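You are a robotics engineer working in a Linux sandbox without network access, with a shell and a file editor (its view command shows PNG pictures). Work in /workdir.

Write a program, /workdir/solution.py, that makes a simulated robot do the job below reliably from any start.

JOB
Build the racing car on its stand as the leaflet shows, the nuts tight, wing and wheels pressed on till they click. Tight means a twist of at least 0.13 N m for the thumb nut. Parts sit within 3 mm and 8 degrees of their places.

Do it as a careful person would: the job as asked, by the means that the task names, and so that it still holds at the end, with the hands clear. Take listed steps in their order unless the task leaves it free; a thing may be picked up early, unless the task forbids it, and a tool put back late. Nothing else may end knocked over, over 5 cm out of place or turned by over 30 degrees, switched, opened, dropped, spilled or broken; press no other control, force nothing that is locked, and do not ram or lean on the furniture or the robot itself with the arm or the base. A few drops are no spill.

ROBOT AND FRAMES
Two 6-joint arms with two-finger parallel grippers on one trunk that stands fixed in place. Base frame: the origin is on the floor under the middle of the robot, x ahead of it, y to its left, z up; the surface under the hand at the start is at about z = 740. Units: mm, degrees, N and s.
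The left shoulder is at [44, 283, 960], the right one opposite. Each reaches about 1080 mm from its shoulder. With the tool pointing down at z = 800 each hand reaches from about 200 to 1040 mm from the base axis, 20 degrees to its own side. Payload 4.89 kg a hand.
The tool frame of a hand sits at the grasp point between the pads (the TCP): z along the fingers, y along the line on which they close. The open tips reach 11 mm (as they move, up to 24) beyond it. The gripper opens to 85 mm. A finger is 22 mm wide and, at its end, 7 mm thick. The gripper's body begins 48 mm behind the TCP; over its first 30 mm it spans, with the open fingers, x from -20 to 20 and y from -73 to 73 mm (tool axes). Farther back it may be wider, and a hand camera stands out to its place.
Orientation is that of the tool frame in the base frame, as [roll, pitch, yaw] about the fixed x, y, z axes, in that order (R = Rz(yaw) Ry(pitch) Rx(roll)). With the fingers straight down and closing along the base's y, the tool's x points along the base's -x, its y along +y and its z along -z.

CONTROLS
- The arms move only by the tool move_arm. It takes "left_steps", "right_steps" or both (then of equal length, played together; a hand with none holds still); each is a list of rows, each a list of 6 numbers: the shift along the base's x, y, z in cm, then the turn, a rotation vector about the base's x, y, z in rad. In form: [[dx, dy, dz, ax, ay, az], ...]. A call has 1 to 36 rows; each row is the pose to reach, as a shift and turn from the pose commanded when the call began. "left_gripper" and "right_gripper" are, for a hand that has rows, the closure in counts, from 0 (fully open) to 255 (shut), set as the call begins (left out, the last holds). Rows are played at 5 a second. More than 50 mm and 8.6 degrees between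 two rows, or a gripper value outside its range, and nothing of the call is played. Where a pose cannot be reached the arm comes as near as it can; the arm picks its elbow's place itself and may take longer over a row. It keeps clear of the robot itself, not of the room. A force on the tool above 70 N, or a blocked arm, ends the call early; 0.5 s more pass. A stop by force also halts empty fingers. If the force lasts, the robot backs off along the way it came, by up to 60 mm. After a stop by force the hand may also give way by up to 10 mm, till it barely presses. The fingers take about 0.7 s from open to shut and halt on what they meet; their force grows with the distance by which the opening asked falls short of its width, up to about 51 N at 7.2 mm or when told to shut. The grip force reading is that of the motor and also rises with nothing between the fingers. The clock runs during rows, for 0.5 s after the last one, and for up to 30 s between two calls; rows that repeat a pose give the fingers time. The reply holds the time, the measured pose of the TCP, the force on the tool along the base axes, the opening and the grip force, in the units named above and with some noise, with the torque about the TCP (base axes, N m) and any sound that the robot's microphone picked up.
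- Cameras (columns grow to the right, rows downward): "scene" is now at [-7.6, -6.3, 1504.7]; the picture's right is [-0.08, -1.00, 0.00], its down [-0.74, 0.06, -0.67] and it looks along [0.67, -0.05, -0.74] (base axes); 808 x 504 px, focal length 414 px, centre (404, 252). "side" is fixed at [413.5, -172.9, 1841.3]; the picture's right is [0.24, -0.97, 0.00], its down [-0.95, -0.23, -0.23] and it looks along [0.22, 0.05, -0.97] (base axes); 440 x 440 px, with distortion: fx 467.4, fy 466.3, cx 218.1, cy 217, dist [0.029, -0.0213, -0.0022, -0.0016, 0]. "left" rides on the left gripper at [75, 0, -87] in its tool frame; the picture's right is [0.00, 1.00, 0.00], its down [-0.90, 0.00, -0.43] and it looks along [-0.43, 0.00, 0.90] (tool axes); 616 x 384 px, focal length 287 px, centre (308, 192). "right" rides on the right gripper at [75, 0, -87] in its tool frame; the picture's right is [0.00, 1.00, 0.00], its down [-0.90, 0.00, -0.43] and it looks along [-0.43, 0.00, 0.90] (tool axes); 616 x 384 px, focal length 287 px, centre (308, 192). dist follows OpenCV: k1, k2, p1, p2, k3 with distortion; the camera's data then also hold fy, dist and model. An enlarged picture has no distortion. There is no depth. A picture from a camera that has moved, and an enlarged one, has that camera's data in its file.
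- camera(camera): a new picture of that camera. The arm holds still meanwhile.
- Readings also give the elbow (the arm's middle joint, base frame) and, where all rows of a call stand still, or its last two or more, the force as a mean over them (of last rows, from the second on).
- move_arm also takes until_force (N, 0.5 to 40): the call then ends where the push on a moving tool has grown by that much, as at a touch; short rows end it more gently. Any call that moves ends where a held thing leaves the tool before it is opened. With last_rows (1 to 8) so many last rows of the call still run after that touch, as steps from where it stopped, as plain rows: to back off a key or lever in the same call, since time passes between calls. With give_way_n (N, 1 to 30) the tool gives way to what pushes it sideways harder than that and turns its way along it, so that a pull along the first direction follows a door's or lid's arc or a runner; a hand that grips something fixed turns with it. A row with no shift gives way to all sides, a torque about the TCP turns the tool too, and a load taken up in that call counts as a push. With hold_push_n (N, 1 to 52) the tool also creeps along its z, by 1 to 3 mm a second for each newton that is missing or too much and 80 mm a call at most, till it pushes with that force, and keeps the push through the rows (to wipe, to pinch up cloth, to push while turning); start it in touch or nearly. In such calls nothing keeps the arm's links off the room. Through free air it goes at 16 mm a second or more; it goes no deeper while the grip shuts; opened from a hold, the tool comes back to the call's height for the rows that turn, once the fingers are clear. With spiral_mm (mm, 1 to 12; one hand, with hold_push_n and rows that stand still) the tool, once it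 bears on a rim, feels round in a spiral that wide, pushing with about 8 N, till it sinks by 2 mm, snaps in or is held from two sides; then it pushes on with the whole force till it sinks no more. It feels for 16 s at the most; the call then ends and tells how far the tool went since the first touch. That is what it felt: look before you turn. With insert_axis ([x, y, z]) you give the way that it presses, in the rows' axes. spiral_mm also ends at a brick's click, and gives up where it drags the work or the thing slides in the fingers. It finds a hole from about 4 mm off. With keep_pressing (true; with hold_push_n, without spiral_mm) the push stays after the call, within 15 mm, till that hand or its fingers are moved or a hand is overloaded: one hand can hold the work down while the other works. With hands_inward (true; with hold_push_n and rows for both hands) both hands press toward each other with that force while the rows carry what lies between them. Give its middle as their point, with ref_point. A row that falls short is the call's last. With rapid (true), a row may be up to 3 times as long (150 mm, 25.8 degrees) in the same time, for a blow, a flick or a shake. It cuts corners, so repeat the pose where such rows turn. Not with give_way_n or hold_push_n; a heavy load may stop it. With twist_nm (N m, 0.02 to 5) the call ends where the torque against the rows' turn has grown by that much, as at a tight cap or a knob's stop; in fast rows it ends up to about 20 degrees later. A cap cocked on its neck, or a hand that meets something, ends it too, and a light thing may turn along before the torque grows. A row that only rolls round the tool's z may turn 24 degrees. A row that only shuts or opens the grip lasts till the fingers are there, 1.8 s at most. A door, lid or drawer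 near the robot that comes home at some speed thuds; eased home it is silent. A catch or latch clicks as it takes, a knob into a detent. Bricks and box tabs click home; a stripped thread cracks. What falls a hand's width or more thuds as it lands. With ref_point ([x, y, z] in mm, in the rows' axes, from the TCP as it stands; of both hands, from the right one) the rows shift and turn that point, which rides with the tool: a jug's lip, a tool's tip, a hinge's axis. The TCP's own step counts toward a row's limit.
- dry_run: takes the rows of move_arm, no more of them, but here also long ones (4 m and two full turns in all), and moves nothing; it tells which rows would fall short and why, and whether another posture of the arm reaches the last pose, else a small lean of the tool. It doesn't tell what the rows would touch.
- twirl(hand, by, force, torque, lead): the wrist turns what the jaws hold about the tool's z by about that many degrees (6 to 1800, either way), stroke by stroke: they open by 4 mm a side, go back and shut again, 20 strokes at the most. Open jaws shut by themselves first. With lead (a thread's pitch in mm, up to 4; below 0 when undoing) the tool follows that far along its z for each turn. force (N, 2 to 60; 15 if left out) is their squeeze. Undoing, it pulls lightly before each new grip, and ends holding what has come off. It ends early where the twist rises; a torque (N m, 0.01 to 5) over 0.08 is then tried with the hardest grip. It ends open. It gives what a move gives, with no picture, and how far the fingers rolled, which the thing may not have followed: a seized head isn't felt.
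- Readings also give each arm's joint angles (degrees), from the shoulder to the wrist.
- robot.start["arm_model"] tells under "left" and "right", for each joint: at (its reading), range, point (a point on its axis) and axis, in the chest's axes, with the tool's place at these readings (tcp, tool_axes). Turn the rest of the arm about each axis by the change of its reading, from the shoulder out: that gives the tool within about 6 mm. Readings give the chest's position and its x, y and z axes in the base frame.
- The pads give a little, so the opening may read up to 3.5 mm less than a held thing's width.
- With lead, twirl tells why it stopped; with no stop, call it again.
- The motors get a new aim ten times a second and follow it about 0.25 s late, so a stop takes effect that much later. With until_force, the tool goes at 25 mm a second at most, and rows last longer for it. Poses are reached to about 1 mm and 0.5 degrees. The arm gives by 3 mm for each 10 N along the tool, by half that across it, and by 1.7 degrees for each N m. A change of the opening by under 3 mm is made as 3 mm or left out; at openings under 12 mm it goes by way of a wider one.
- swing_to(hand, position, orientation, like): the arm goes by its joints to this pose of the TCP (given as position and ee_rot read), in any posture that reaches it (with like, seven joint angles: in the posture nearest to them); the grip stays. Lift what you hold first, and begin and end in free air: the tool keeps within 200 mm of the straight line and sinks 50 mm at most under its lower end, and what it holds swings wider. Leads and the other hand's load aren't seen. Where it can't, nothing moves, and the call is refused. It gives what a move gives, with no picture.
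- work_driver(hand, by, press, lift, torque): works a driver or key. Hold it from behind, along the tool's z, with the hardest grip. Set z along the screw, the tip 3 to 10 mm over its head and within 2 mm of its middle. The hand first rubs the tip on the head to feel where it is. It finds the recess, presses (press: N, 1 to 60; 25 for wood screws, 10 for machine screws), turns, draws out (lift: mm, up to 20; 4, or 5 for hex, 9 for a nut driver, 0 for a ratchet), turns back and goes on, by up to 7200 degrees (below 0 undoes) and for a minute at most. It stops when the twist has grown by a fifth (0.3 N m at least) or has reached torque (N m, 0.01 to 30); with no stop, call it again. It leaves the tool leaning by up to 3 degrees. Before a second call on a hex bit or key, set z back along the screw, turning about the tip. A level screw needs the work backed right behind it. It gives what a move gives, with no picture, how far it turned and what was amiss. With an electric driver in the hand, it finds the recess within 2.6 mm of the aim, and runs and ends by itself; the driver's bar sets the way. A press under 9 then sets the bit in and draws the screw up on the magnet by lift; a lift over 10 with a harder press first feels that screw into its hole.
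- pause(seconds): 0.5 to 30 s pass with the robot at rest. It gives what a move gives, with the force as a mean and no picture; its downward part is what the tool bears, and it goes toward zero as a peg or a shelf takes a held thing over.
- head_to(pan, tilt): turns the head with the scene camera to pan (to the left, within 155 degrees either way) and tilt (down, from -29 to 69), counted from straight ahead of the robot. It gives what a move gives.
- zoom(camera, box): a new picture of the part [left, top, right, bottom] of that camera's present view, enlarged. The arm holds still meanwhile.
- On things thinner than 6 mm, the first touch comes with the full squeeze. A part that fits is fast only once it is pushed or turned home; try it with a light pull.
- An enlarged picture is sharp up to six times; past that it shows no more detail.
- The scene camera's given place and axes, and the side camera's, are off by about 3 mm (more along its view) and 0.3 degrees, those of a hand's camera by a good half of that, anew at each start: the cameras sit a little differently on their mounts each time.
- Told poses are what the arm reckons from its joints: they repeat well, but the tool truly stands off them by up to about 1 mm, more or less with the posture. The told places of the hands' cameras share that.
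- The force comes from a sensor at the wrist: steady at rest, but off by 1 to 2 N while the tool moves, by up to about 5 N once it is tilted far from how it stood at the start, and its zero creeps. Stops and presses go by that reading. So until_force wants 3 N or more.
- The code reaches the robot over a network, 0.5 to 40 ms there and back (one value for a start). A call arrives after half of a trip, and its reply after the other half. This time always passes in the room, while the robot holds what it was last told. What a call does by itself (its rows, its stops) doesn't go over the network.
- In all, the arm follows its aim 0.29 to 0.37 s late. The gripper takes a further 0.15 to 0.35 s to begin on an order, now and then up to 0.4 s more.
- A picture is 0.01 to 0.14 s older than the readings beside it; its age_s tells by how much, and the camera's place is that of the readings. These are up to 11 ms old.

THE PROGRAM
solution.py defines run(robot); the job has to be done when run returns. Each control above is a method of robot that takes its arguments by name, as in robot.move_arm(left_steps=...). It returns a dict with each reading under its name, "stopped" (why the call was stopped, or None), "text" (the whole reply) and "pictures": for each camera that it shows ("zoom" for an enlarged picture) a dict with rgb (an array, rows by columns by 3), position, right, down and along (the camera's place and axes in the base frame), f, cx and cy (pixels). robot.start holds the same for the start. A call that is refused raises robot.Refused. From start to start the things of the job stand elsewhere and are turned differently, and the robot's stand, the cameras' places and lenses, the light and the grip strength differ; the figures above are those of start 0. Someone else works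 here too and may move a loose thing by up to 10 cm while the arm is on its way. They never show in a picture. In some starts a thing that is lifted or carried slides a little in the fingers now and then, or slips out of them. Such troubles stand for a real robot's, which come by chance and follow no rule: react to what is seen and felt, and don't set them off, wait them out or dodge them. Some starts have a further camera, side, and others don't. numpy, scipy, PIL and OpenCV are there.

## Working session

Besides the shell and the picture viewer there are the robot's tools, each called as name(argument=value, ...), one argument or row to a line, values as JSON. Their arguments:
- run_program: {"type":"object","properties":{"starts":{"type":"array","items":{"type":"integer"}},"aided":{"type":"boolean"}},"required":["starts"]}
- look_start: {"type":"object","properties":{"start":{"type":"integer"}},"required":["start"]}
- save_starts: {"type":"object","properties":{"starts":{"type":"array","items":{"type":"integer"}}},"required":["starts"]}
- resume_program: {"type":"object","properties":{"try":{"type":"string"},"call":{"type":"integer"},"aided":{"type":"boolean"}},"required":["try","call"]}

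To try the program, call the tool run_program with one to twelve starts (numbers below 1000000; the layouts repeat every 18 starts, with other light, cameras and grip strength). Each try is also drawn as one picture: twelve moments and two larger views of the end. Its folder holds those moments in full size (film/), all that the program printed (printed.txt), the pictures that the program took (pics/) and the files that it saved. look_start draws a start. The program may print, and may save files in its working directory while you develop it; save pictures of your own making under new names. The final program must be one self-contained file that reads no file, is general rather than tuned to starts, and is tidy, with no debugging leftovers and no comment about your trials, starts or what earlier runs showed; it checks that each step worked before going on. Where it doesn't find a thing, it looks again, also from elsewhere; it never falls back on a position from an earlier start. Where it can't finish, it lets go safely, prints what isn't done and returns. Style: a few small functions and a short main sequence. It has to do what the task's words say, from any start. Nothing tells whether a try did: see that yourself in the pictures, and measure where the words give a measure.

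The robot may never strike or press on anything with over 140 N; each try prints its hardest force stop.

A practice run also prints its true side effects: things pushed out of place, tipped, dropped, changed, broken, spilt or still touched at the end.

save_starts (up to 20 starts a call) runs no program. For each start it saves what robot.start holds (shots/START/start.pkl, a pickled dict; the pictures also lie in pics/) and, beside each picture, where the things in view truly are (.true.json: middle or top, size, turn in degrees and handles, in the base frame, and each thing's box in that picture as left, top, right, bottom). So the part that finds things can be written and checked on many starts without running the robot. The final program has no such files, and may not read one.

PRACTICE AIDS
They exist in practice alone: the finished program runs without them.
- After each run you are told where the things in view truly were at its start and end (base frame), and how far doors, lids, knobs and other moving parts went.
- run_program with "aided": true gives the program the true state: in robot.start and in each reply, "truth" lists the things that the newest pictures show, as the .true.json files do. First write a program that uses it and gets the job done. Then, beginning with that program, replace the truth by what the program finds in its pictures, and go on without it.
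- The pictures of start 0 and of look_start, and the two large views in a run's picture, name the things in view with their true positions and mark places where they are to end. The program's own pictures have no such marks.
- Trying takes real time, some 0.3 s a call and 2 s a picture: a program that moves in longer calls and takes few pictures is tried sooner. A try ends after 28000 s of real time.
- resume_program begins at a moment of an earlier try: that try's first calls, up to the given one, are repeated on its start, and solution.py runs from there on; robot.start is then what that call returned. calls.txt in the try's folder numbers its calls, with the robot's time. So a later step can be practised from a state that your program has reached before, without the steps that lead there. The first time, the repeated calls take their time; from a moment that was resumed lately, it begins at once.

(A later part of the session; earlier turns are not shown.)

```bash
cd /workdir; cat src/h_steps.py
```

```text
# ---------------------------------------------------------------- taking and putting

def lies_as_known(bench, hand, thing):
    """Takes a last look before a grasp and corrects the thing's pose; False if it has moved or gone."""
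    kind = thing.kind
    view, = hand.look(around(thing.middle, kind.model.reach + 15))
    view = view.behind(bench.blockers(thing))
    if len(view.visible(kind.model, thing.pose)) < 0.4 * len(view.behind([]).visible(kind.model, thing.pose)):
        return True
    score, pose = verdict([view], kind.model, kind.colour, thing.pose)
    distance, angle = apart(pose, thing.pose)
    if score < 0.62 * kind.plain or distance > 3.5 or angle > 6:
        return False
    thing.pose = pose
    return True


def pick(bench, thing, grasp):
    """Takes a thing, from where it lies or from the other hand, and draws it clear."""
    hand, giver, planned = grasp.hand, bench.other(grasp.hand), thing.pose
    bench.handled.add(thing.kind)
    bench.failed.append(grasp.tool)
    travel(bench, hand, grasp.way_out, grasp.width + 8)
    thing.sure = giver.load is thing or lies_as_known(bench, hand, thing)
    if not thing.sure:
        raise Trouble(f"the {thing.kind.name} is no longer where it was")
    motion = thing.pose @ inverse(planned)
    hand.way_out, hand.width = motion @ grasp.way_out, grasp.width
    hand.move(hand.way_out)
    blocked = hand.feel(motion @ grasp.tool, 6, 4) and apart(hand.pose, motion @ grasp.tool)[0] > 2
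    if not blocked:
        hand.grip(0)
    if blocked or not hand.holds():
        thing.sure = False
        hand.grip(grasp.width + 8)
        raise Trouble(f"the fingers missed the {thing.kind.name}")
    bench.failed.pop()
    hand.load, hand.hold = thing, grasp.hold @ shift(*(inverse(motion @ grasp.tool) @ hand.pose)[:3, 3] * (1, 0, 1))
    if giver.load is thing:
        let_go(bench, giver)
        park(bench, giver)
    elif thing is not bench.car:
        bench.fixtures += thing.holder()
        bench.loose.remove(thing)
    hand.draw_back()


def withdraw(bench, hand, opening):
    """Sets the fingers to an opening and draws them back from among things."""
    leave = way_out(hand, hand.aim, opening, bench.obstacles(hand))
    hand.load, hand.way_out = None, shift(z=55) @ hand.aim if leave is None else leave
    hand.grip(opening)
    hand.draw_back()


def let_go(bench, hand):
    hand.load.pose = hand.carried().pose
    withdraw(bench, hand, max(hand.opening, hand.width + 4))


def put_down(bench, hand, goal):
    """Stands the hand's load on the table."""
    thing = hand.load
    travel(bench, hand, shift(z=30) @ goal @ hand.hold)
    sight_load(hand, hand.look(None))
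    hand.way_out = hand.aim
    hand.move(shift(z=5) @ goal @ hand.hold)
    hand.feel(shift(z=-1.5) @ goal @ hand.hold, 3, 1)
    bench.leave(thing)
    let_go(bench, hand)
    thing.pose = goal


def plan_move(bench, thing):
    """A grasp that takes a thing to a free spot on the table, the right way up or nearer to that; or None."""
    kind = thing.kind
    rests = sorted((rest for rest, _ in kind.rests[bool(kind.holder):]), key=kind.tumbled)
    better = [rest for rest in rests if kind.tumbled(rest) < kind.tumbled(thing.pose) - 30]
    ways = [way for rest in better for way in (rest, *kind.leaning(rest))]
    same = max(rests, key=lambda rest: max((rest @ twin)[2, :3] @ thing.pose[2, :3] for twin in kind.twins))
    goals = chain(free_spots(bench, kind, ways, 16) if ways else [], free_spots(bench, kind, [same], 32))
    return plan_grasp(bench, thing, goals, [hand for hand in bench.hands if not hand.load])


def set_aside(bench, thing):
    """Moves a thing to a free spot; returns False if it cannot be got at."""
    for hand in bench.hands:
        park(bench, hand)
    grasp = plan_move(bench, thing)
    if grasp:
        pick(bench, thing, grasp)
        put_down(bench, grasp.hand, grasp.goal)
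    return bool(grasp)


def drag(bench, thing):
    """Draws a thing into the open under the shut finger tips; returns False if even they do not get at it."""
    plan = plan_drag(bench, thing)
    if plan:
        hand, way_in, tool, move = plan
        travel(bench, hand, way_in, 0)
        hand.way_out = hand.aim
        if not hand.feel(tool, 5, 4):
            hand.feel(shift(z=-7) @ tool, 4, 1)
        bench.handled.add(thing.kind)
        thing.pose, thing.sure = move @ thing.pose, False
        play(bench.robot, {hand: hand.line(move @ hand.aim, 4)})
        hand.move(shift(z=4) @ hand.aim)
        withdraw(bench, hand, 0)
    return bool(plan)


def hand_over(bench, thing, seat, takers):
    """Has one hand take a tumbled thing and the other take it from there; returns that grasp, or None."""
    for hand in bench.hands:
        park(bench, hand)
    spots = free_spots(bench, thing.kind, [thing.kind.rests[-1][0]], 1)
    for spot, hand in product(spots, sorted(takers, key=lambda hand: hand.sign * thing.middle[1])):
        if grasps := plan_handover(bench, thing, bench.place(thing.kind, seat), hand, (*spot[:2, 3], TABLE + 120)):
            first, second = grasps
            pick(bench, thing, first)
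            travel(bench, first.hand, first.goal @ first.hand.hold)
            sight_load(first.hand, first.hand.look(None))
            first.hand.move(first.goal @ first.hand.hold)
            thing.pose = first.goal
            pick(bench, thing, second)
            return second
    return None


def fetch(bench, kind, seat):
    """Takes a part in a grip with which it can go into its seat; returns the hand and the seat, turned to suit."""
    hands = [hand for hand in bench.hands if not hand.load and (kind is not wheel or hand.sign * seat[1, 3] > 0)]
    for _ in range(6):
        things = sorted(search(bench, kind), key=lambda thing: -hands[0].sign * thing.middle[1])
        for thing in things:
            if grasp := plan_grasp(bench, thing, [bench.place(kind, seat)], hands, seated=True):
                pick(bench, thing, grasp)
                return grasp.hand, inverse(bench.car.pose) @ grasp.goal
        if kind.tumbled(things[0].pose) > 30 and (grasp := hand_over(bench, things[0], seat, hands)):
            return grasp.hand, inverse(bench.car.pose) @ grasp.goal
        neighbours = [other for other in bench.loose if other not in things and other.kind is not aerial
                      and collide(other.kind.model, other.pose, kind.model, things[0].pose, 45)]
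        if not any(set_aside(bench, thing) for thing in (*things, *neighbours)) and not drag(bench, things[0]):
            break
    raise Trouble(f"the {kind.name} cannot be got at")


def off_seat(bench, hand, seat):
    """How far the hand's load stands out of its seat, and its offset to the side."""
    kind = hand.load.kind
    offset = (inverse(bench.place(kind, seat)) @ hand.carried().pose)[:3, 3]
    return -offset @ kind.inward, offset - offset @ kind.inward * np.array(kind.inward)


def insert(bench, hand, seat):
    """Leads the hand's load into its seat. Where it meets the rim, it feels round the spot at which it got deepest."""
    kind = hand.load.kind
    way, across = bench.place(kind, seat)[:3, :3] @ kind.inward, np.linalg.svd([kind.inward])[2][1:].T
    travel(bench, hand, outward(kind, bench.place(kind, seat), kind.travel + 12) @ hand.hold)
    hand.way_out = hand.aim
    centre, least, misses = np.zeros(3), kind.travel - 1.5, 0
    for _ in range(30):
        sight_car(bench, hand, None, around(hand.carried().middle, kind.model.reach + 12))
        if bench.strapped() and bench.misplaced(25, 2.5):
            raise Trouble("the car stands askew")
        hand.idle_force = hand.force
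        aside = centre + 0.35 * np.sqrt(misses) * across @ (np.cos(2.4 * misses), np.sin(2.4 * misses))
        hand.bring(outward(kind, bench.place(kind, seat), kind.travel + 2.5) @ shift(*aside), way)
        hand.feel(shift(*way * (off_seat(bench, hand, seat)[0] - kind.short + 0.3)) @ hand.aim, kind.push, 1)
        left, aside = off_seat(bench, hand, seat)
        if left < kind.short + 2:
            return
        centre, least, misses = (aside, left, 0) if left < least - 0.4 else (centre, least, misses + 1)
        hand.move(shift(*way * (left - kind.travel - 8)) @ hand.aim, 4)
    raise Trouble(f"the {kind.name} does not go in")


# ---------------------------------------------------------------- fastening

def screw_down(bench, hand, seat):
    """Turns the nut that the hand holds down its stud; returns whether it got tight."""
    centred = shift(z=3.5 + tip(hand.width)) @ turn("z", heading(hand.hold) + 180) @ DOWN
    distance, angle = apart(hand.hold, centred)
    if distance > 1.2 or angle > 2.5:
        hand.grip(hand.width + 6)
        play(bench.robot, {hand: [outward(nut, bench.car.pose @ seat, nut.short) @ centred] * 3})
    upright, rolled = outward(nut, bench.car.pose @ seat, 1.5) @ centred, 0
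    for _ in range(9):
        reply = bench.robot.twirl(hand=hand.side, by=720, force=15, torque=0.22, lead=0.7)
        hand.read(reply)
        hand.aim, rolled = hand.pose, rolled + reply["fingers rolled"]
        if reply["stopped"] and "twist" not in reply["stopped"]:
            break
        if reply["stopped"] and rolled > 1400:
            return True
        play(bench.robot, {hand: [upright] * 2})
    return False


def brace(bench, helper, kind, seat):
    """Sets a hand's shut fingers on the car to hold it down against a push on this seat; returns the way they push.

    The front gearbox balances a push on the wing. The strap's rib keeps the car between the cheeks of its stand, which
    take a push on a wheel.
    """
    lean = turn("x", -22 * helper.sign)
    if kind is wing:
        spot = shift(-97, 0, 67.4) @ lean @ DOWN @ shift(0, -7.5 * helper.sign)
    else:
        spot = shift(-14 - 0.16 * seat[0, 3], 24, 79.5) @ lean @ turn("z", -90 * helper.sign) @ DOWN @ shift(-10)
    touch = bench.car.pose @ spot @ shift(z=-tip(0))
    way = -UP if kind is wing else touch[:3, 2]
    travel(bench, helper, shift(*-60 * way) @ touch, 0)
    helper.way_out = helper.aim
    if helper.feel(shift(*-6 * way) @ touch, 5, 4):
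        raise Trouble(f"the {helper.side} hand met something over the car")
    helper.look()
    helper.idle_force = helper.force
    helper.feel(shift(*0.5 * way) @ touch, 3, 1)
    return way


def push_with(bench, ways, force):
    """Moves both hands by as much as their arms give, so that each pushes along its way with this force alone."""
    paths = {}
    for hand, way in ways.items():
        lacking, along = force * way + hand.force - hand.idle_force, hand.aim[:3, 2]
        step = 0.15 * (lacking + along * (along @ lacking))
        paths[hand] = [shift(*step - way * max(step @ way - 2, 0)) @ hand.aim] * 3
    play(bench.robot, paths)


def press_home(bench, hand, seat):
    """Presses the hand's load on till it clicks, while the other hand pushes as hard to keep the car on its stand."""
    kind, helper = hand.load.kind, bench.other(hand)
    ways = {hand: (bench.car.pose @ seat)[:3, :3] @ kind.inward, helper: brace(bench, helper, kind, seat)}
    helper.clicked, starts = False, {each: each.pose for each in ways}
    for force in (4, 4, 5, *range(6, 58, 3)):
        push_with(bench, ways, force)
        strayed = any(apart(each.pose, starts[each])[0] > 9 for each in ways)
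        if helper.clicked or strayed:
            break
    home = helper.clicked or not strayed and off_seat(bench, hand, seat)[0] < 2
    for share in (1, 0.5, *[0] * 8):
        push_with(bench, ways, share * force * (not strayed))
        if all(np.linalg.norm(each.force - each.idle_force) < 2.2 for each in ways):
            break
    helper.move(shift(*-5 * ways[helper]) @ helper.aim, 3)
    if not home:
        raise Trouble(f"the {kind.name} does not click home")


def shows_seated(bench, kind, seat, views, least):
    """Whether the views show a part in its seat, with at least this score."""
    place = bench.car.pose @ seat
    views = [view.behind(shape for shape in view.blockers if shape[0] is not kind.model) for view in views]
    score, pose = verdict(views, kind.model, kind.colour, place, (0.5, 0.5, 3, 3, 3, 2))
    move, spin = gap(place, pose)
    tilt = np.degrees(np.linalg.norm(np.cross(spin, place[:3, :3] @ kind.inward)))
    return score > least and np.linalg.norm(move) < 3 and tilt < 6 and way_round(views, kind.model, pose) is pose


def sits(bench, kind, seat, hand=None):
    """Whether a part is seen in its seat: from where the hand is, or else from the two best sides."""
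    thing = Thing(kind, bench.car.pose @ seat)
    if hand is None:
        hand, tool = viewpoint(bench, thing)
        travel(bench, hand, tool, WIDEST)
    if shows_seated(bench, kind, seat, sight_car(bench, hand, None, around(thing.middle, kind.model.reach + 15))[1:], 0.4):
        return True
    first = look_at(bench, thing)
    return shows_seated(bench, kind, seat, [first, look_at(bench, thing, [first])], 0.3)


def fit(bench, kind, seat):
    """Does one step of the leaflet, as far as it is still to do, and checks it."""
    hand, tight = None, True
    inspect(bench)
    if not bench.occupied(seat):
        if bench.strapped() and bench.misplaced(12, 1.6):
            straighten(bench)
        hand, seat = fetch(bench, kind, seat)
        insert(bench, hand, seat)
        if kind.snaps:
            press_home(bench, hand, seat)
        if kind is nut:
            tight = screw_down(bench, hand, seat)
        bench.fitted.append((kind, seat))
        let_go(bench, hand)
        bench.other(hand).draw_back()
    if not sits(bench, *bench.fitted[-1], hand):
        bench.fitted.pop()
        raise Trouble(f"the {kind.name} does not sit in its place")
    if not tight:
        raise Hopeless("the thumb nut does not get tight")


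def straighten(bench):
    """Sets the car back by its strap's rib to where it stood, if the work has shifted it."""
    hand, hold = bench.hands[1], shift(-14, 24, 71 + tip(11.6)) @ DOWN
    inspect(bench)
    for _ in range(5):
        travel(bench, hand, shift(z=60) @ bench.car.pose @ hold, 22)
        sight_car(bench, hand, None)
        if not bench.misplaced(1.2, 1.2):
            return
        hand.way_out = hand.aim
        if not hand.feel(bench.car.pose @ hold, 5, 4):
            hand.grip(0)
            lift = shift(z=4 * bench.misplaced(np.inf, 1.2))
            hand.move(lift @ hand.aim, 1)
            hand.move(lift @ bench.stand @ hold, 1)
            hand.move(bench.stand @ hold, 1)
            bench.car.pose, hand.way_out = bench.stand, shift(z=60) @ hand.aim
            hand.grip(22)
        hand.draw_back()
    raise Trouble("the car does not sit straight on its stand")


def fallen(bench, thing):
    """The pose in which a thing comes to rest if it falls straight down."""
    shapes = bench.shapes()
    while thing.bottom > TABLE + 1 and not any(collide(thing.kind.model, thing.pose, *shape, -1) for shape in shapes):
        thing.pose = shift(z=-1.5) @ thing.pose
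    return thing.pose


def recover(bench):
    """After a mishap, brings both hands clear and empty."""
    for hand in bench.hands:
        if hand.load and not hand.holds():
            hand.load.pose = fallen(bench, hand.carried())
            bench.leave(hand.load)
            hand.load = None
        elif hand.load:
            bench.tried.append((hand.load.kind, hand))
    for hand in sorted(bench.hands, key=lambda hand: hand.load is not None):
        hand.draw_back()
        if hand.load:
            kind = hand.load.kind
            rests = [rest for rest, _ in kind.rests[bool(kind.holder):]]
            spots = free_spots(bench, kind, chain(rests, *map(kind.leaning, rests)), 16)
            goals = (arrival(hand, kind, hand.hold, hand.width, spot, bench.obstacles(hand), False) for spot in spots)
            goal = next((goal for goal in goals if goal is not None), None)
            if goal is None:
                raise Trouble(f"there is no room to put the {kind.name} down")
            put_down(bench, hand, goal)


def persist(bench, job, *details):
    """Does a job. After a mishap it tidies up and begins again; after several it doubts where the parts lie."""
    for attempt in range(8):
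        try:
            if attempt:
                recover(bench)
            if attempt in (2, 5):
                for thing in bench.loose:
                    thing.sure = False
            return job(bench, *details)
        except (Trouble, bench.robot.Refused) as trouble:
            reason = str(trouble)
            print(f"Setback: {reason}.")
    raise Hopeless(reason)


def crowding(bench):
    """The loose things under the car's place or right beside it."""
    return [thing for thing in bench.loose
            if collide(thing.kind.model, thing.pose, CHASSIS, shift(z=-40) @ bench.stand, 20)]


def clear_stand(bench):
    """Finds all parts, and lifts the chassis off if some lie so far under it that no hand gets at them."""
    inspect(bench)
    if bench.car.holder():
        complete = survey(bench, 4)
        for hand in bench.hands:
            park(bench, hand)
        if complete and all(plan_move(bench, thing) for thing in crowding(bench)):
            return
        if not set_aside(bench, bench.car):
            raise Trouble("the chassis cannot be lifted")
    survey(bench)
    while any(set_aside(bench, thing) for thing in crowding(bench)):
        inspect(bench)


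def seat_chassis(bench):
    """Puts the chassis on its stand, unless it sits there."""
    inspect(bench)
    for slack, angle in ((5, 1.5), (5, 1.5), (12, 2.5), (12, 2.5)):
        if not bench.misplaced(slack, angle):
            return
        grasp = plan_grasp(bench, bench.car, [bench.stand], bench.hands, seated=True)
        if not grasp:
            break
        pick(bench, bench.car, grasp)
        insert(bench, grasp.hand, np.eye(4))
        let_go(bench, grasp.hand)
        sight_car(bench, grasp.hand, None)
    raise Trouble("the chassis cannot be set on its stand")


def unseated(bench):
    """Looks the whole car over; gives the steps whose parts are no longer in their seats."""
    first = look_at(bench, bench.car)
    views = first, look_at(bench, bench.car, [first])
    doubtful = [step for step in bench.fitted if not any(shows_seated(bench, *step, [view], 0.45) for view in views)]
    return [step for step in doubtful if not sits(bench, *step)]


def stand_back(bench):
    recover(bench)
    for hand in bench.hands:
        park(bench, hand)


def run(robot):
    bench, steps = Bench(robot), list(STEPS)
    try:
        persist(bench, find_car)
        persist(bench, clear_stand)
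        persist(bench, seat_chassis)
        while steps:
            persist(bench, fit, *steps[0])
            steps.pop(0)
        persist(bench, straighten)
        if steps := persist(bench, unseated):
            raise Hopeless("not every part has stayed in its place")
        print("The car is built.")
    except Hopeless as reason:
        print(f"Stopped because {reason}. Not done: {', '.join(kind.name for kind, _ in steps) or 'centring the car'}.")
    with suppress(Hopeless):
        persist(bench, stand_back)
```

```bash
cd /workdir; cat dev/wrap.py dev/build.py dev/lg.sh dev/tcalls.py dev/replay.py dev/own.py dev/lib.py; cat dev/xtumble.py
```

```text
# ================================================================ practice-only logging
import pickle as _pk, time as _tm, traceback as _tb, os as _os, sys as _sys
np.set_printoptions(suppress=True, linewidth=200, precision=2)
_TN = {'finned controller': controller, 'small receiver': receiver, 'steering servo': servo, 'car motor': motor, 'car battery': battery, 'battery strap': strap,
       'thumb nut': nut, 'aerial tube': aerial, 'rear wing': wing, 'front bumper': bumper, 'racing wheel': wheel, 'car chassis': chassis}
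class _Spy:
    def __init__(s, robot, replay=()):
        s._on = 0; s.r, s.log, s.replay, s.t, s.truth, s.Refused = robot, [], list(replay), 0, None, robot.Refused
        s.start = s.replay.pop(0)[2] if s.replay else robot.start
        s.log.append(('start', {}, s._pack(s.start)))
        if replay: s.start = s._unpack(s.start)
    def _pack(s, r):
        r = dict(r); r['pictures'] = {k: dict(p, rgb=p['rgb'] if isinstance(p['rgb'], bytes) else cv2.imencode('.png', p['rgb'], [16, 1])[1].tobytes()) for k, p in (r.get('pictures') or {}).items()}
        return r
    def _unpack(s, r):
        return dict(r, pictures={k: dict(p, rgb=cv2.imdecode(np.frombuffer(p['rgb'], np.uint8), 1)) for k, p in r['pictures'].items()})
    def __getattr__(s, name):
        def call(**a):
            if len(s.log) > 2600: raise SystemExit('call cap')
            if s.replay:
                n, a0, r = s.replay.pop(0)
                if n != name: raise SystemExit(f'replay diverged at call {len(s.log)}: {n} vs {name}')
                s.log.append((n, a0, r)); r = s._unpack(r)
            else:
                r = getattr(s.r, name)(**a); s.log.append((name, a, s._pack(r if name in ('camera', 'zoom') else dict(r, pictures={}))))
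            s.t = r.get('t', s.t)
            if name in ('camera', 'zoom'): s.truth = r.get('truth')
            _T = {t['name']: t['centre'] for t in r.get('truth') or []}
            if 'front bumper' in _T and 'car chassis' in _T and getattr(s, '_on', 0) == 1 and _T['front bumper'][2] - _T['car chassis'][2] > -17.5 and abs(_T['front bumper'][1] - _T['car chassis'][1]) > 3.5:
                s._on = 2; _p('JUMP', _T['front bumper'], _T['car chassis'])
            odd = [l for l in r['text'].split('\n') if l and not l.startswith(('left', 'right', 'chest', 'head', 't:'))] if name not in ('camera', 'zoom') else []
            odd = [l[:110] for l in odd if 'changed by as much' not in l and not l.startswith('strokes')]
            if odd: _p('   !', name, odd)
            return r
        return call
_S = None
_out = None
def _p(*a): print(f'[{len(_S.log) - 1} {_S.t:.0f}s]', *a, flush=True, file=_out)
def _six(T): return np.r_[T[:3, 3], np.degrees(Rotation.from_matrix(T[:3, :3]).as_rotvec())]
def _xyh(T): return np.r_[T[:3, 3], heading(T)].round(1)
def _true(kind, point):
    c = [t for t in _S.truth or [] if _TN.get(t['name']) is kind]
    if not c: return ''
    t = min(c, key=lambda t: np.linalg.norm(t['centre'] - point)); return f"true-est {(t['centre'] - point).round(1)} yaw {t.get('yaw')} tilt {t.get('tilt')}"
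def _hook(name, after=None, before=None):
    f = globals()[name]
    def g(*a, **k):
        t0 = _tm.process_time(); b = before(*a, **k) if before else None
        r = f(*a, **k)
        if after: after(r, b, _tm.process_time() - t0, *a, **k)
        return r
    globals()[name] = g
_last = {}
def _keep(n): return lambda r, *a, **k: _last.__setitem__(n, r)
_hook('recognise_askew', lambda r, b, t, *a: _p('  askew', f'{r[0]:.2f}', _six(r[1]).round(1), f'{t:.0f}s'))
_hook('unseated', lambda r, b, t, bench: _p('UNSEATED', [k.name for k, _ in r]))
_hook('verdict', _keep('verdict')); _hook('ranked', _keep('ranked')); _hook('measure', lambda r, b, t, views, model, *a: model is CHASSIS and _last.__setitem__('carshare', r[1]))
_lean = lambda T: round(np.degrees(np.arccos(min(1, -T[2, 2]))))
_hook('find_car', lambda r, b, t, bench: _p('car', _xyh(bench.stand), 'leaflet y', (inverse(bench.stand) @ bench.fixtures[1][1])[1, 3].round(), [_six(inverse(CAMERA) @ h.mount) for h in bench.hands]))
_hook('spot', lambda r, b, t, bench, views, kind, rests: _p('spot', kind.name, [_xyh(x.pose).round().tolist() for x in bench.loose[b:]], f'{t:.1f}s'), lambda bench, *a: len(bench.loose))
_hook('confirm', lambda r, b, t, bench, thing: _p('confirm', thing.kind.name, round(thing.kind.tumbled(thing.pose)), thing.sure, f"{_last['ranked'][0][0]:.2f} v{sum(n == 'zoom' for n, _, _ in _S.log[b[1]:])}", _xyh(thing.pose), 'moved', np.round(apart(b[0], thing.pose), 1), _true(thing.kind, thing.middle)), lambda bench, thing: (thing.pose, len(_S.log)))
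_hook('lies_as_known', lambda r, b, t, bench, hand, thing: _p('last look', thing.kind.name, r, f"{_last['verdict'][0]:.2f}", np.round(apart(b, _last['verdict'][1]), 1), _true(thing.kind, thing.middle)), lambda bench, hand, thing: _last.__setitem__('verdict', (-1, thing.pose)) or thing.pose)
_hook('plan_grasp', lambda r, b, t, bench, thing, goals, hands, seated=False: _p('plan', thing.kind.name, 'seat' if seated else 'aside', r and (r.hand.side, _lean(r.tool), _lean(r.goal @ r.hold), apply(r.hold, (0, 0, tip(r.width))).round(1), _xyh(r.goal).round()), f'{t:.1f}s'))
_hook('plan_handover', lambda r, b, t, bench, thing, *a: _p('plan', thing.kind.name, 'over', r and [(g.hand.side, _lean(g.tool), _lean(g.goal @ g.hold), apply(g.hold, (0, 0, tip(g.width))).round(1)) for g in r], f'{t:.1f}s'))
_hook('plan_drag', lambda r, b, t, bench, thing: _p('plan', thing.kind.name, 'drag', r and (r[0].side, _lean(r[2]), r[3][:2, 3]), f'{t:.1f}s'))
_hook('pick', lambda r, b, t, bench, thing, grasp: _p('picked', thing.kind.name, grasp.hand.opening))
_hook('sight_load', lambda r, b, t, hand, views: _p('  hold', f'{r:.2f}', _six(inverse(shift(z=tip(hand.width) - 5)) @ inverse(hand.hold) @ b @ shift(z=tip(hand.width) - 5))), lambda hand, views: hand.hold)
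_hook('sight_car', lambda r, b, t, bench, hand, *f: _p('  car', hand.side, _six(inverse(bench.stand) @ bench.car.pose), f"{_last.get('carshare', 0):.2f}"))
_hook('sits', lambda r, b, t, bench, kind, seat, hand=None: _p('SEAT', kind.name, r, len(_S.log) - b, f"{_last['verdict'][0]:.2f}", _six(inverse(bench.car.pose @ seat) @ _last['verdict'][1]).round(1), _true(kind, apply(bench.car.pose @ seat, kind.model.middle))), lambda *a: len(_S.log))
_hook('off_seat', lambda r, b, t, *a: _sys._getframe(2).f_code.co_name == 'insert' and r[0] < a[1].load.kind.travel + 1.6 and _p('  left', round(r[0], 2), r[1]))
def _bump(r, b, t, bench, hand, *f):
    if any(k is bumper for k, _ in bench.fitted):
        _S._on = _S._on or 1; seat = bench.car.pose @ shift(-128, 0, 43)
        vs = [v.behind(s for s in v.blockers if s[0] is not BUMPER) for v in r]; n = sum(len(v.visible(BUMPER, seat)) for v in vs)
        if n > 150:
            p, share = measure(vs, BUMPER, seat, (1, 1, .3, .1, .1, 1.5)); _p('  bump', n, f'{share:.2f}', _six(inverse(seat) @ p)[[0, 1, 5]])
_hook('sight_car', _bump)
_feel = Hand.feel
def _feel2(h, goal, force, step):
    r = _feel(h, goal, force, step)
    if _sys._getframe(1).f_code.co_name != 'insert' and (r or step < 2): _p('  feel', r, 'goal-pose', gap(h.pose, goal)[0], 'F', h.force)
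    return r
Hand.feel = _feel2
_play = play
def play(robot, paths, *a, **k):
    r = _play(robot, paths, *a, **k)
    if len(paths) > 1 and _sys._getframe(2).f_locals.get('force', 0) in (5, 15, 30, 45, 57) or 'snap' in r['text'] and len(paths) > 1: _p('  sq', *[f'{h.side[0]} {h.pose[:3, 3]} F{h.force - h.idle_force}' for h in paths])
    return r
_print = print
def print(*a, **k):
    if 'file' not in k and str(a[0]).startswith(('Setback', 'Stopped')):
        _p('TROUBLE', a[0], [f.name for f in _tb.extract_tb(_sys.exc_info()[2]) if f.name != 'g'][1:])
    _print(*a, **k)

def _names(): return {id(v): k for k, v in globals().items() if isinstance(v, (Model, Kind)) and not k.startswith('_')}
def _dump(b):
    n = _names(); cam = lambda c: (dict(c.first, rgb=np.zeros_like(c.first['rgb'])), c.gains)
    return dict(eye=b.eye, car=b.car.pose, stand=b.stand, fixtures=[(n[id(m)], p) for m, p in b.fixtures], loose=[(n[id(t.kind)], t.pose, t.sure) for t in b.loose],
                fitted=[(n[id(k)], s) for k, s in b.fitted], head=cam(b.head), hands=[(h.mount, h.aim, h.pose, h.opening, cam(h.camera)) for h in b.hands])
def _load(b, d):
    g = globals()
    b.eye, b.car, b.stand = d['eye'], Thing(chassis, d['car'], True), d['stand']
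    b.fixtures = [(g[m], p) for m, p in d['fixtures']]; b.loose = [Thing(g[k], p, s) for k, p, s in d['loose']]; b.fitted = [(g[k], s) for k, s in d['fitted']]
    b.head.first, b.head.gains = d['head']
    for h, (h.mount, h.aim, h.pose, h.opening, (h.camera.first, h.camera.gains)) in zip(b.hands, d['hands']): pass
_states = {}
def _save(r, b, t, bench, *a):
    _states[len(_S.log) - 1] = _dump(bench); _p('STATE', len(bench.fitted))
_hook('fit', _save); _hook('seat_chassis', _save)
_run = run
REPLAY = None
STATE = None
def run(robot):
    global _S, _out, find_car, clear_stand, seat_chassis, STEPS
    if not type(robot).__name__ == 'Off': _out = open('log.txt', 'w')
    _S = _Spy(robot, _pk.load(open(REPLAY[0], 'rb'))[:REPLAY[1] + 1] if REPLAY else ())
    if STATE:
        state = _pk.load(open(f'/workdir/runs/{STATE[0]}/states.pkl', 'rb'))[STATE[1]]
        if not REPLAY:
            whole = _pk.load(open(f'/workdir/runs/{STATE[0]}/log.pkl', 'rb'))
            _S.start = _S._unpack(whole[0][2]); _S.log = whole[:1] + [(n, a, dict(r, pictures={})) for n, a, r in whole[1:STATE[1] + 1]]
        else:
            _S.log += [(n, a, r) for n, a, r in _S.replay[:STATE[1]]]; _S.replay = _S.replay[STATE[1]:]
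        _states[STATE[1]] = state
        find_car, clear_stand, seat_chassis, STEPS = lambda bench: _load(bench, state), lambda bench: None, lambda bench: None, STEPS[len(state['fitted']):]
    t0 = _tm.time()
    try: _run(_S)
    except SystemExit as e: _p("exit", e)
    except BaseException: _p(_tb.format_exc()); print(_tb.format_exc()[-300:])
    finally:
        _p('END real', round(_tm.time() - t0), 'cpu', round(_tm.process_time()))
        if not type(robot).__name__ == 'Off': _pk.dump(_S.log, open('log.pkl', 'wb')); _pk.dump(_states, open('states.pkl', 'wb'))
"""build.py [final | RUN CALL | -] [extra files]: concatenates src/*.py into solution.py (practice build unless 'final')"""
import sys, glob
args = sys.argv[1:] or ['-']
text = ''.join(open(f).read() for f in sorted(glob.glob('/workdir/src/?_*.py')))
if args[0] != 'final':
    wrap = open('/workdir/dev/wrap.py').read()
    if args[0] != '-':
        wrap = wrap.replace('STATE = None', f'STATE = ({args[0]!r}, {int(args[1])})'); args = args[1:]
    text += wrap + ''.join(open(f).read() for f in args[1:])
open('/workdir/solution.py', 'w').write(text); compile(text, 's', 'exec'); print('built', sys.argv[1:])
#!/bin/sh
# lg.sh [RUN]: short log
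for d in $(ls -d /workdir/runs/${1:-$(ls /workdir/runs | tail -1 | cut -c1-3)}*); do echo "== $d"; grep -v 'spot\|confirm.*True\|  car\|  hold\|last look.*True\|picked\|  sq\|STATE\|  left\|  feel' $d/log.txt | cut -c1-${W:-190} | sed 's/  */ /g; s/array//g'; done
"""tcalls.py RUN a b side name...: calls with truth"""
import sys,pickle,glob,numpy as np
L=pickle.load(open(glob.glob(f'/workdir/runs/{sys.argv[1]}*/log.pkl')[0],'rb')); s=sys.argv[4]
for n in range(int(sys.argv[2]),int(sys.argv[3])+1):
    name,a,r=L[n]
    T=[(t['name'].split()[-1],[int(x) for x in t['centre']],int(t['yaw']),t.get('tilt')) for t in r.get('truth') or [] if any(w in t['name'] for w in sys.argv[5:])]
    print(n,name[:4],r.get('t'),len(a.get(s+'_steps',[])),a.get(s+'_gripper'),r.get(s+'_position'),r.get(s+'_contact_force'),r.get(s+'_opening'),r.get('heard') or '',(r.get('stopped') or '')[:30],T)
"""replay.py RUN [NCALLS]: runs the present sources on the recorded replies; import and use go(run, n) for the state"""
from lib import *
import lib, glob
exec(compile(open('/workdir/dev/wrap.py').read(),'wrap.py','exec'),vars(lib))
class Off:
    offline=True; Refused=KeyError
    def __getattr__(s,n): raise SystemExit('end of the record')
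_B=lib.Bench.__init__
def _init(s,r): _B(s,r); lib.BENCH=s
lib.Bench.__init__=_init
def go(run,n=10**6,state=None):
    lib.STATE=state and (run,state); lib.REPLAY=(glob.glob(f'/workdir/runs/{run}*/log.pkl')[0],n); lib.run(Off()); return lib.BENCH
if __name__=='__main__': go(sys.argv[1],int(sys.argv[2]) if sys.argv[2:] else 10**6)
VERD=[]
_v=lib.verdict
def _vv(view,model,colour,pose,*a):
    r=_v(view,model,colour,pose,*a); VERD.append((len(lib._S.log)-1,view,model,colour,r[1],r[0])); return r
lib.verdict=_vv
def tile(v,model,pose,text='',size=300,cl=True):
    p=v.cut(apply(pose,model.middle),model.reach+12,(model.reach+12)*2/size); p.blockers=v.blockers
    a=overlay(p,[(model,pose)]); cv2.putText(a,text,(2,12),0,.45,(0,255,255),1); c=classes(p); hd=p.hidden(apply(pose,model.middle)[2]-2); c[hd]=c[hd]//2+60
    a=cv2.resize(a,(size,size)); c=cv2.resize(c,(size,size))
    return np.hstack([a,c]) if cl else a
def best_at(n): return max((x for x in VERD if x[0]==n),key=lambda x:x[-1])
def quiet(): lib._out=open('/dev/null','w')
"""replays a run with its own solution.py: m=load(run); hook things; replay(m,run,n,state)"""
import types,glob,sys
class Off:
    offline=True; Refused=KeyError
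    def __getattr__(s,n): raise SystemExit('end of the record')
def load(run):
    m=types.ModuleType('own_'+run); sys.modules[m.__name__]=m; f=glob.glob(f'/workdir/runs/{run}*/solution.py')[0]
    exec(compile(open(f).read(),f,'exec'),vars(m)); m._out=open('/dev/null','w')
    B=m.Bench.__init__
    def init(s,r): B(s,r); m.BENCH=s
    m.Bench.__init__=init
    return m
def replay(m,run,n=10**6,state=None):
    m.STATE=state and (run,state); m.REPLAY=(glob.glob(f'/workdir/runs/{run}*/log.pkl')[0],n); m.run(Off()); return m.BENCH
"""loads src files (letters) into this namespace + helpers for logged pictures"""
import glob as _g, os as _o, pickle, sys, time
for _f in sorted(_g.glob('/workdir/src/?_*.py')): exec(compile(open(_f).read(),_f,'exec'))
np.set_printoptions(suppress=True,linewidth=170,precision=2)
def log(s): return pickle.load(open([f for r in ('009','010','011') for f in _g.glob(f'/workdir/runs/{r}_start{s}/log.pkl')][-1],'rb'))
def overlay(view,things,gamma=.7,scale=1):
    im=np.ascontiguousarray((np.clip(view.rgb/255.,0,1)**gamma*255).astype(np.uint8)[...,::-1])
    if scale!=1: im=cv2.resize(im,None,fx=scale,fy=scale,interpolation=cv2.INTER_CUBIC if scale>1 else cv2.INTER_AREA)
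    for model,pose in things:
        for u,v in (view.pixels(view.local(pose,view.visible(model,pose,3000)[:,:3]))+.5)*scale-.5: cv2.circle(im,(int(u*16),int(v*16)),9,(0,255,0),-1,cv2.LINE_AA,4)
    return im
def sheet(ims,cols,path='/tmp/a.png'):
    ims=list(ims); h=max(i.shape[0] for i in ims); w=max(i.shape[1] for i in ims); ims=[np.pad(i,((0,h-i.shape[0]),(0,w-i.shape[1]),(0,0))) for i in ims]
    while len(ims)%cols: ims.append(ims[0]*0)
    cv2.imwrite(path,np.vstack([np.hstack(ims[k:k+cols]) for k in range(0,len(ims),cols)]))
def six(T): return np.r_[T[:3,3],np.degrees(Rotation.from_matrix(T[:3,:3]).as_rotvec())]
def xyzh(T): return np.r_[T[:3,3],heading(T)]
PAL=dict(wood=(90,130,160),yellow=(0,255,255),orange=(0,128,255),red=(0,0,255),pink=(200,100,255),purple=(200,0,140),blue=(255,60,0),green=(0,200,0),white=(255,255,255),grey=(130,130,130),dark=(0,0,0))
def classes(view):
    im=np.zeros((*view.rgb.shape[:2],3),np.uint8); im[:]=(200,200,0)
    for k,c in PAL.items(): im[coloured(view.rgb,k)]=c
    return im
TR={'finned controller':(CONTROLLER,'red',180,90,0),'small receiver':(RECEIVER,'yellow',360,90,0),'steering servo':(SERVO,'purple',360,90,3),'car motor':(MOTOR,'green',180,90,0),'car battery':(BATTERY,'blue',180,90,0),'battery strap':(STRAP,'orange',180,90,0),'thumb nut':(NUT,'yellow',10,0,0),'aerial tube':(AERIAL,'pink',10,0,0),'rear wing':(WING,'white',360,90,-6),'front bumper':(BUMPER,'grey',180,90,0),'racing wheel':(WHEEL,'dark',360,180,0)}
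def truths(L):
    T=[]
    for p in L:
        for t in p['truth'] or []:
            if t['name'] in TR and not any(n==t['name'] and np.linalg.norm(P[:2,3]-t['centre'][:2])<15 for n,P in T):
                _,_,_,dy,dx=TR[t['name']]; z={'racing wheel':776,'aerial tube':748}.get(t['name'],740)
                T.append((t['name'],shift(*t['centre'][:2],z)@turn('z',t['yaw']+dy)@shift(dx)))
    return T

# ---- experiment: lets each part fall once, leaning, over the table
_rng = np.random.default_rng()
_dropped, _insert = [], insert
def insert(bench, hand, seat):
    kind = hand.load.kind
    key = (kind, round(seat[0, 3]) if kind is wheel else 0)
    if kind is chassis or key in _dropped or kind.name in globals().get('SKIP', ()): return _insert(bench, hand, seat)
    _dropped.append(key)
    for _ in range(300):
        tool = turn('zyz', (_rng.uniform(0, 360), _rng.uniform(45, 62), _rng.uniform(0, 360))) @ DOWN
        pose = tool @ inverse(hand.hold)
        low = apply(pose, kind.model.corners)[:, 2].min(); mid = apply(pose, kind.model.middle)
        tool = shift(bench.stand[0, 3] + _rng.uniform(max(-260, 470 - bench.stand[0, 3]), 100) - mid[0], bench.stand[1, 3] + _rng.uniform(-200, 200) - mid[1], TABLE + _rng.uniform(30, 80) - low) @ tool
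        low = tool @ inverse(hand.hold); low = shift(z=TABLE - apply(low, kind.model.corners)[:, 2].min()) @ low
        if strain(hand, tool) < np.inf and free(hand, tool, hand.width + 10, bench.obstacles(hand), 12, (kind.model, hand.hold)) and not any(collide(kind.model, low, *s, 10) for s in bench.shapes()):
            try: poses = route(bench, hand, tool, hand.width); break
            except Trouble: pass
    else: return _insert(bench, hand, seat)
    hand.follow(poses)
    hand.grip(hand.width + 14); hand.grip(0)
    _p('DROPPED', kind.name, _xyh(hand.carried().pose))
    raise Trouble('dropped on purpose')
def persist(bench, job, *details):
    for attempt in range(6):
        try:
            if attempt: recover(bench)
            if attempt == 3:
                for thing in bench.loose: thing.sure = False
            return job(bench, *details)
        except (Trouble, bench.robot.Refused) as trouble:
            print(f"Setback: {trouble}.")
        except Hopeless as trouble:
            print(f"Setback: HOPELESS {trouble}."); break
    _p('GIVEN UP', details[0].name if details else job.__name__)
    recover(bench)
    if not details or details[0] in (strap, battery): raise Hopeless('x')
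SKIP = ('controller', 'servo', 'motor')
_dragged, _search = [], search
def search(bench, kind):
    things = _search(bench, kind)
    for t in things:
        if any(k is kind for k, _ in _dropped) and kind not in _dragged and not t.holder() and _rng.random() < .6:
            _dragged.append(kind); before = t.middle
            if drag(bench, t):
                _p('DRAGGED', kind.name, before, t.middle)
                return _search(bench, kind)
    return things
```

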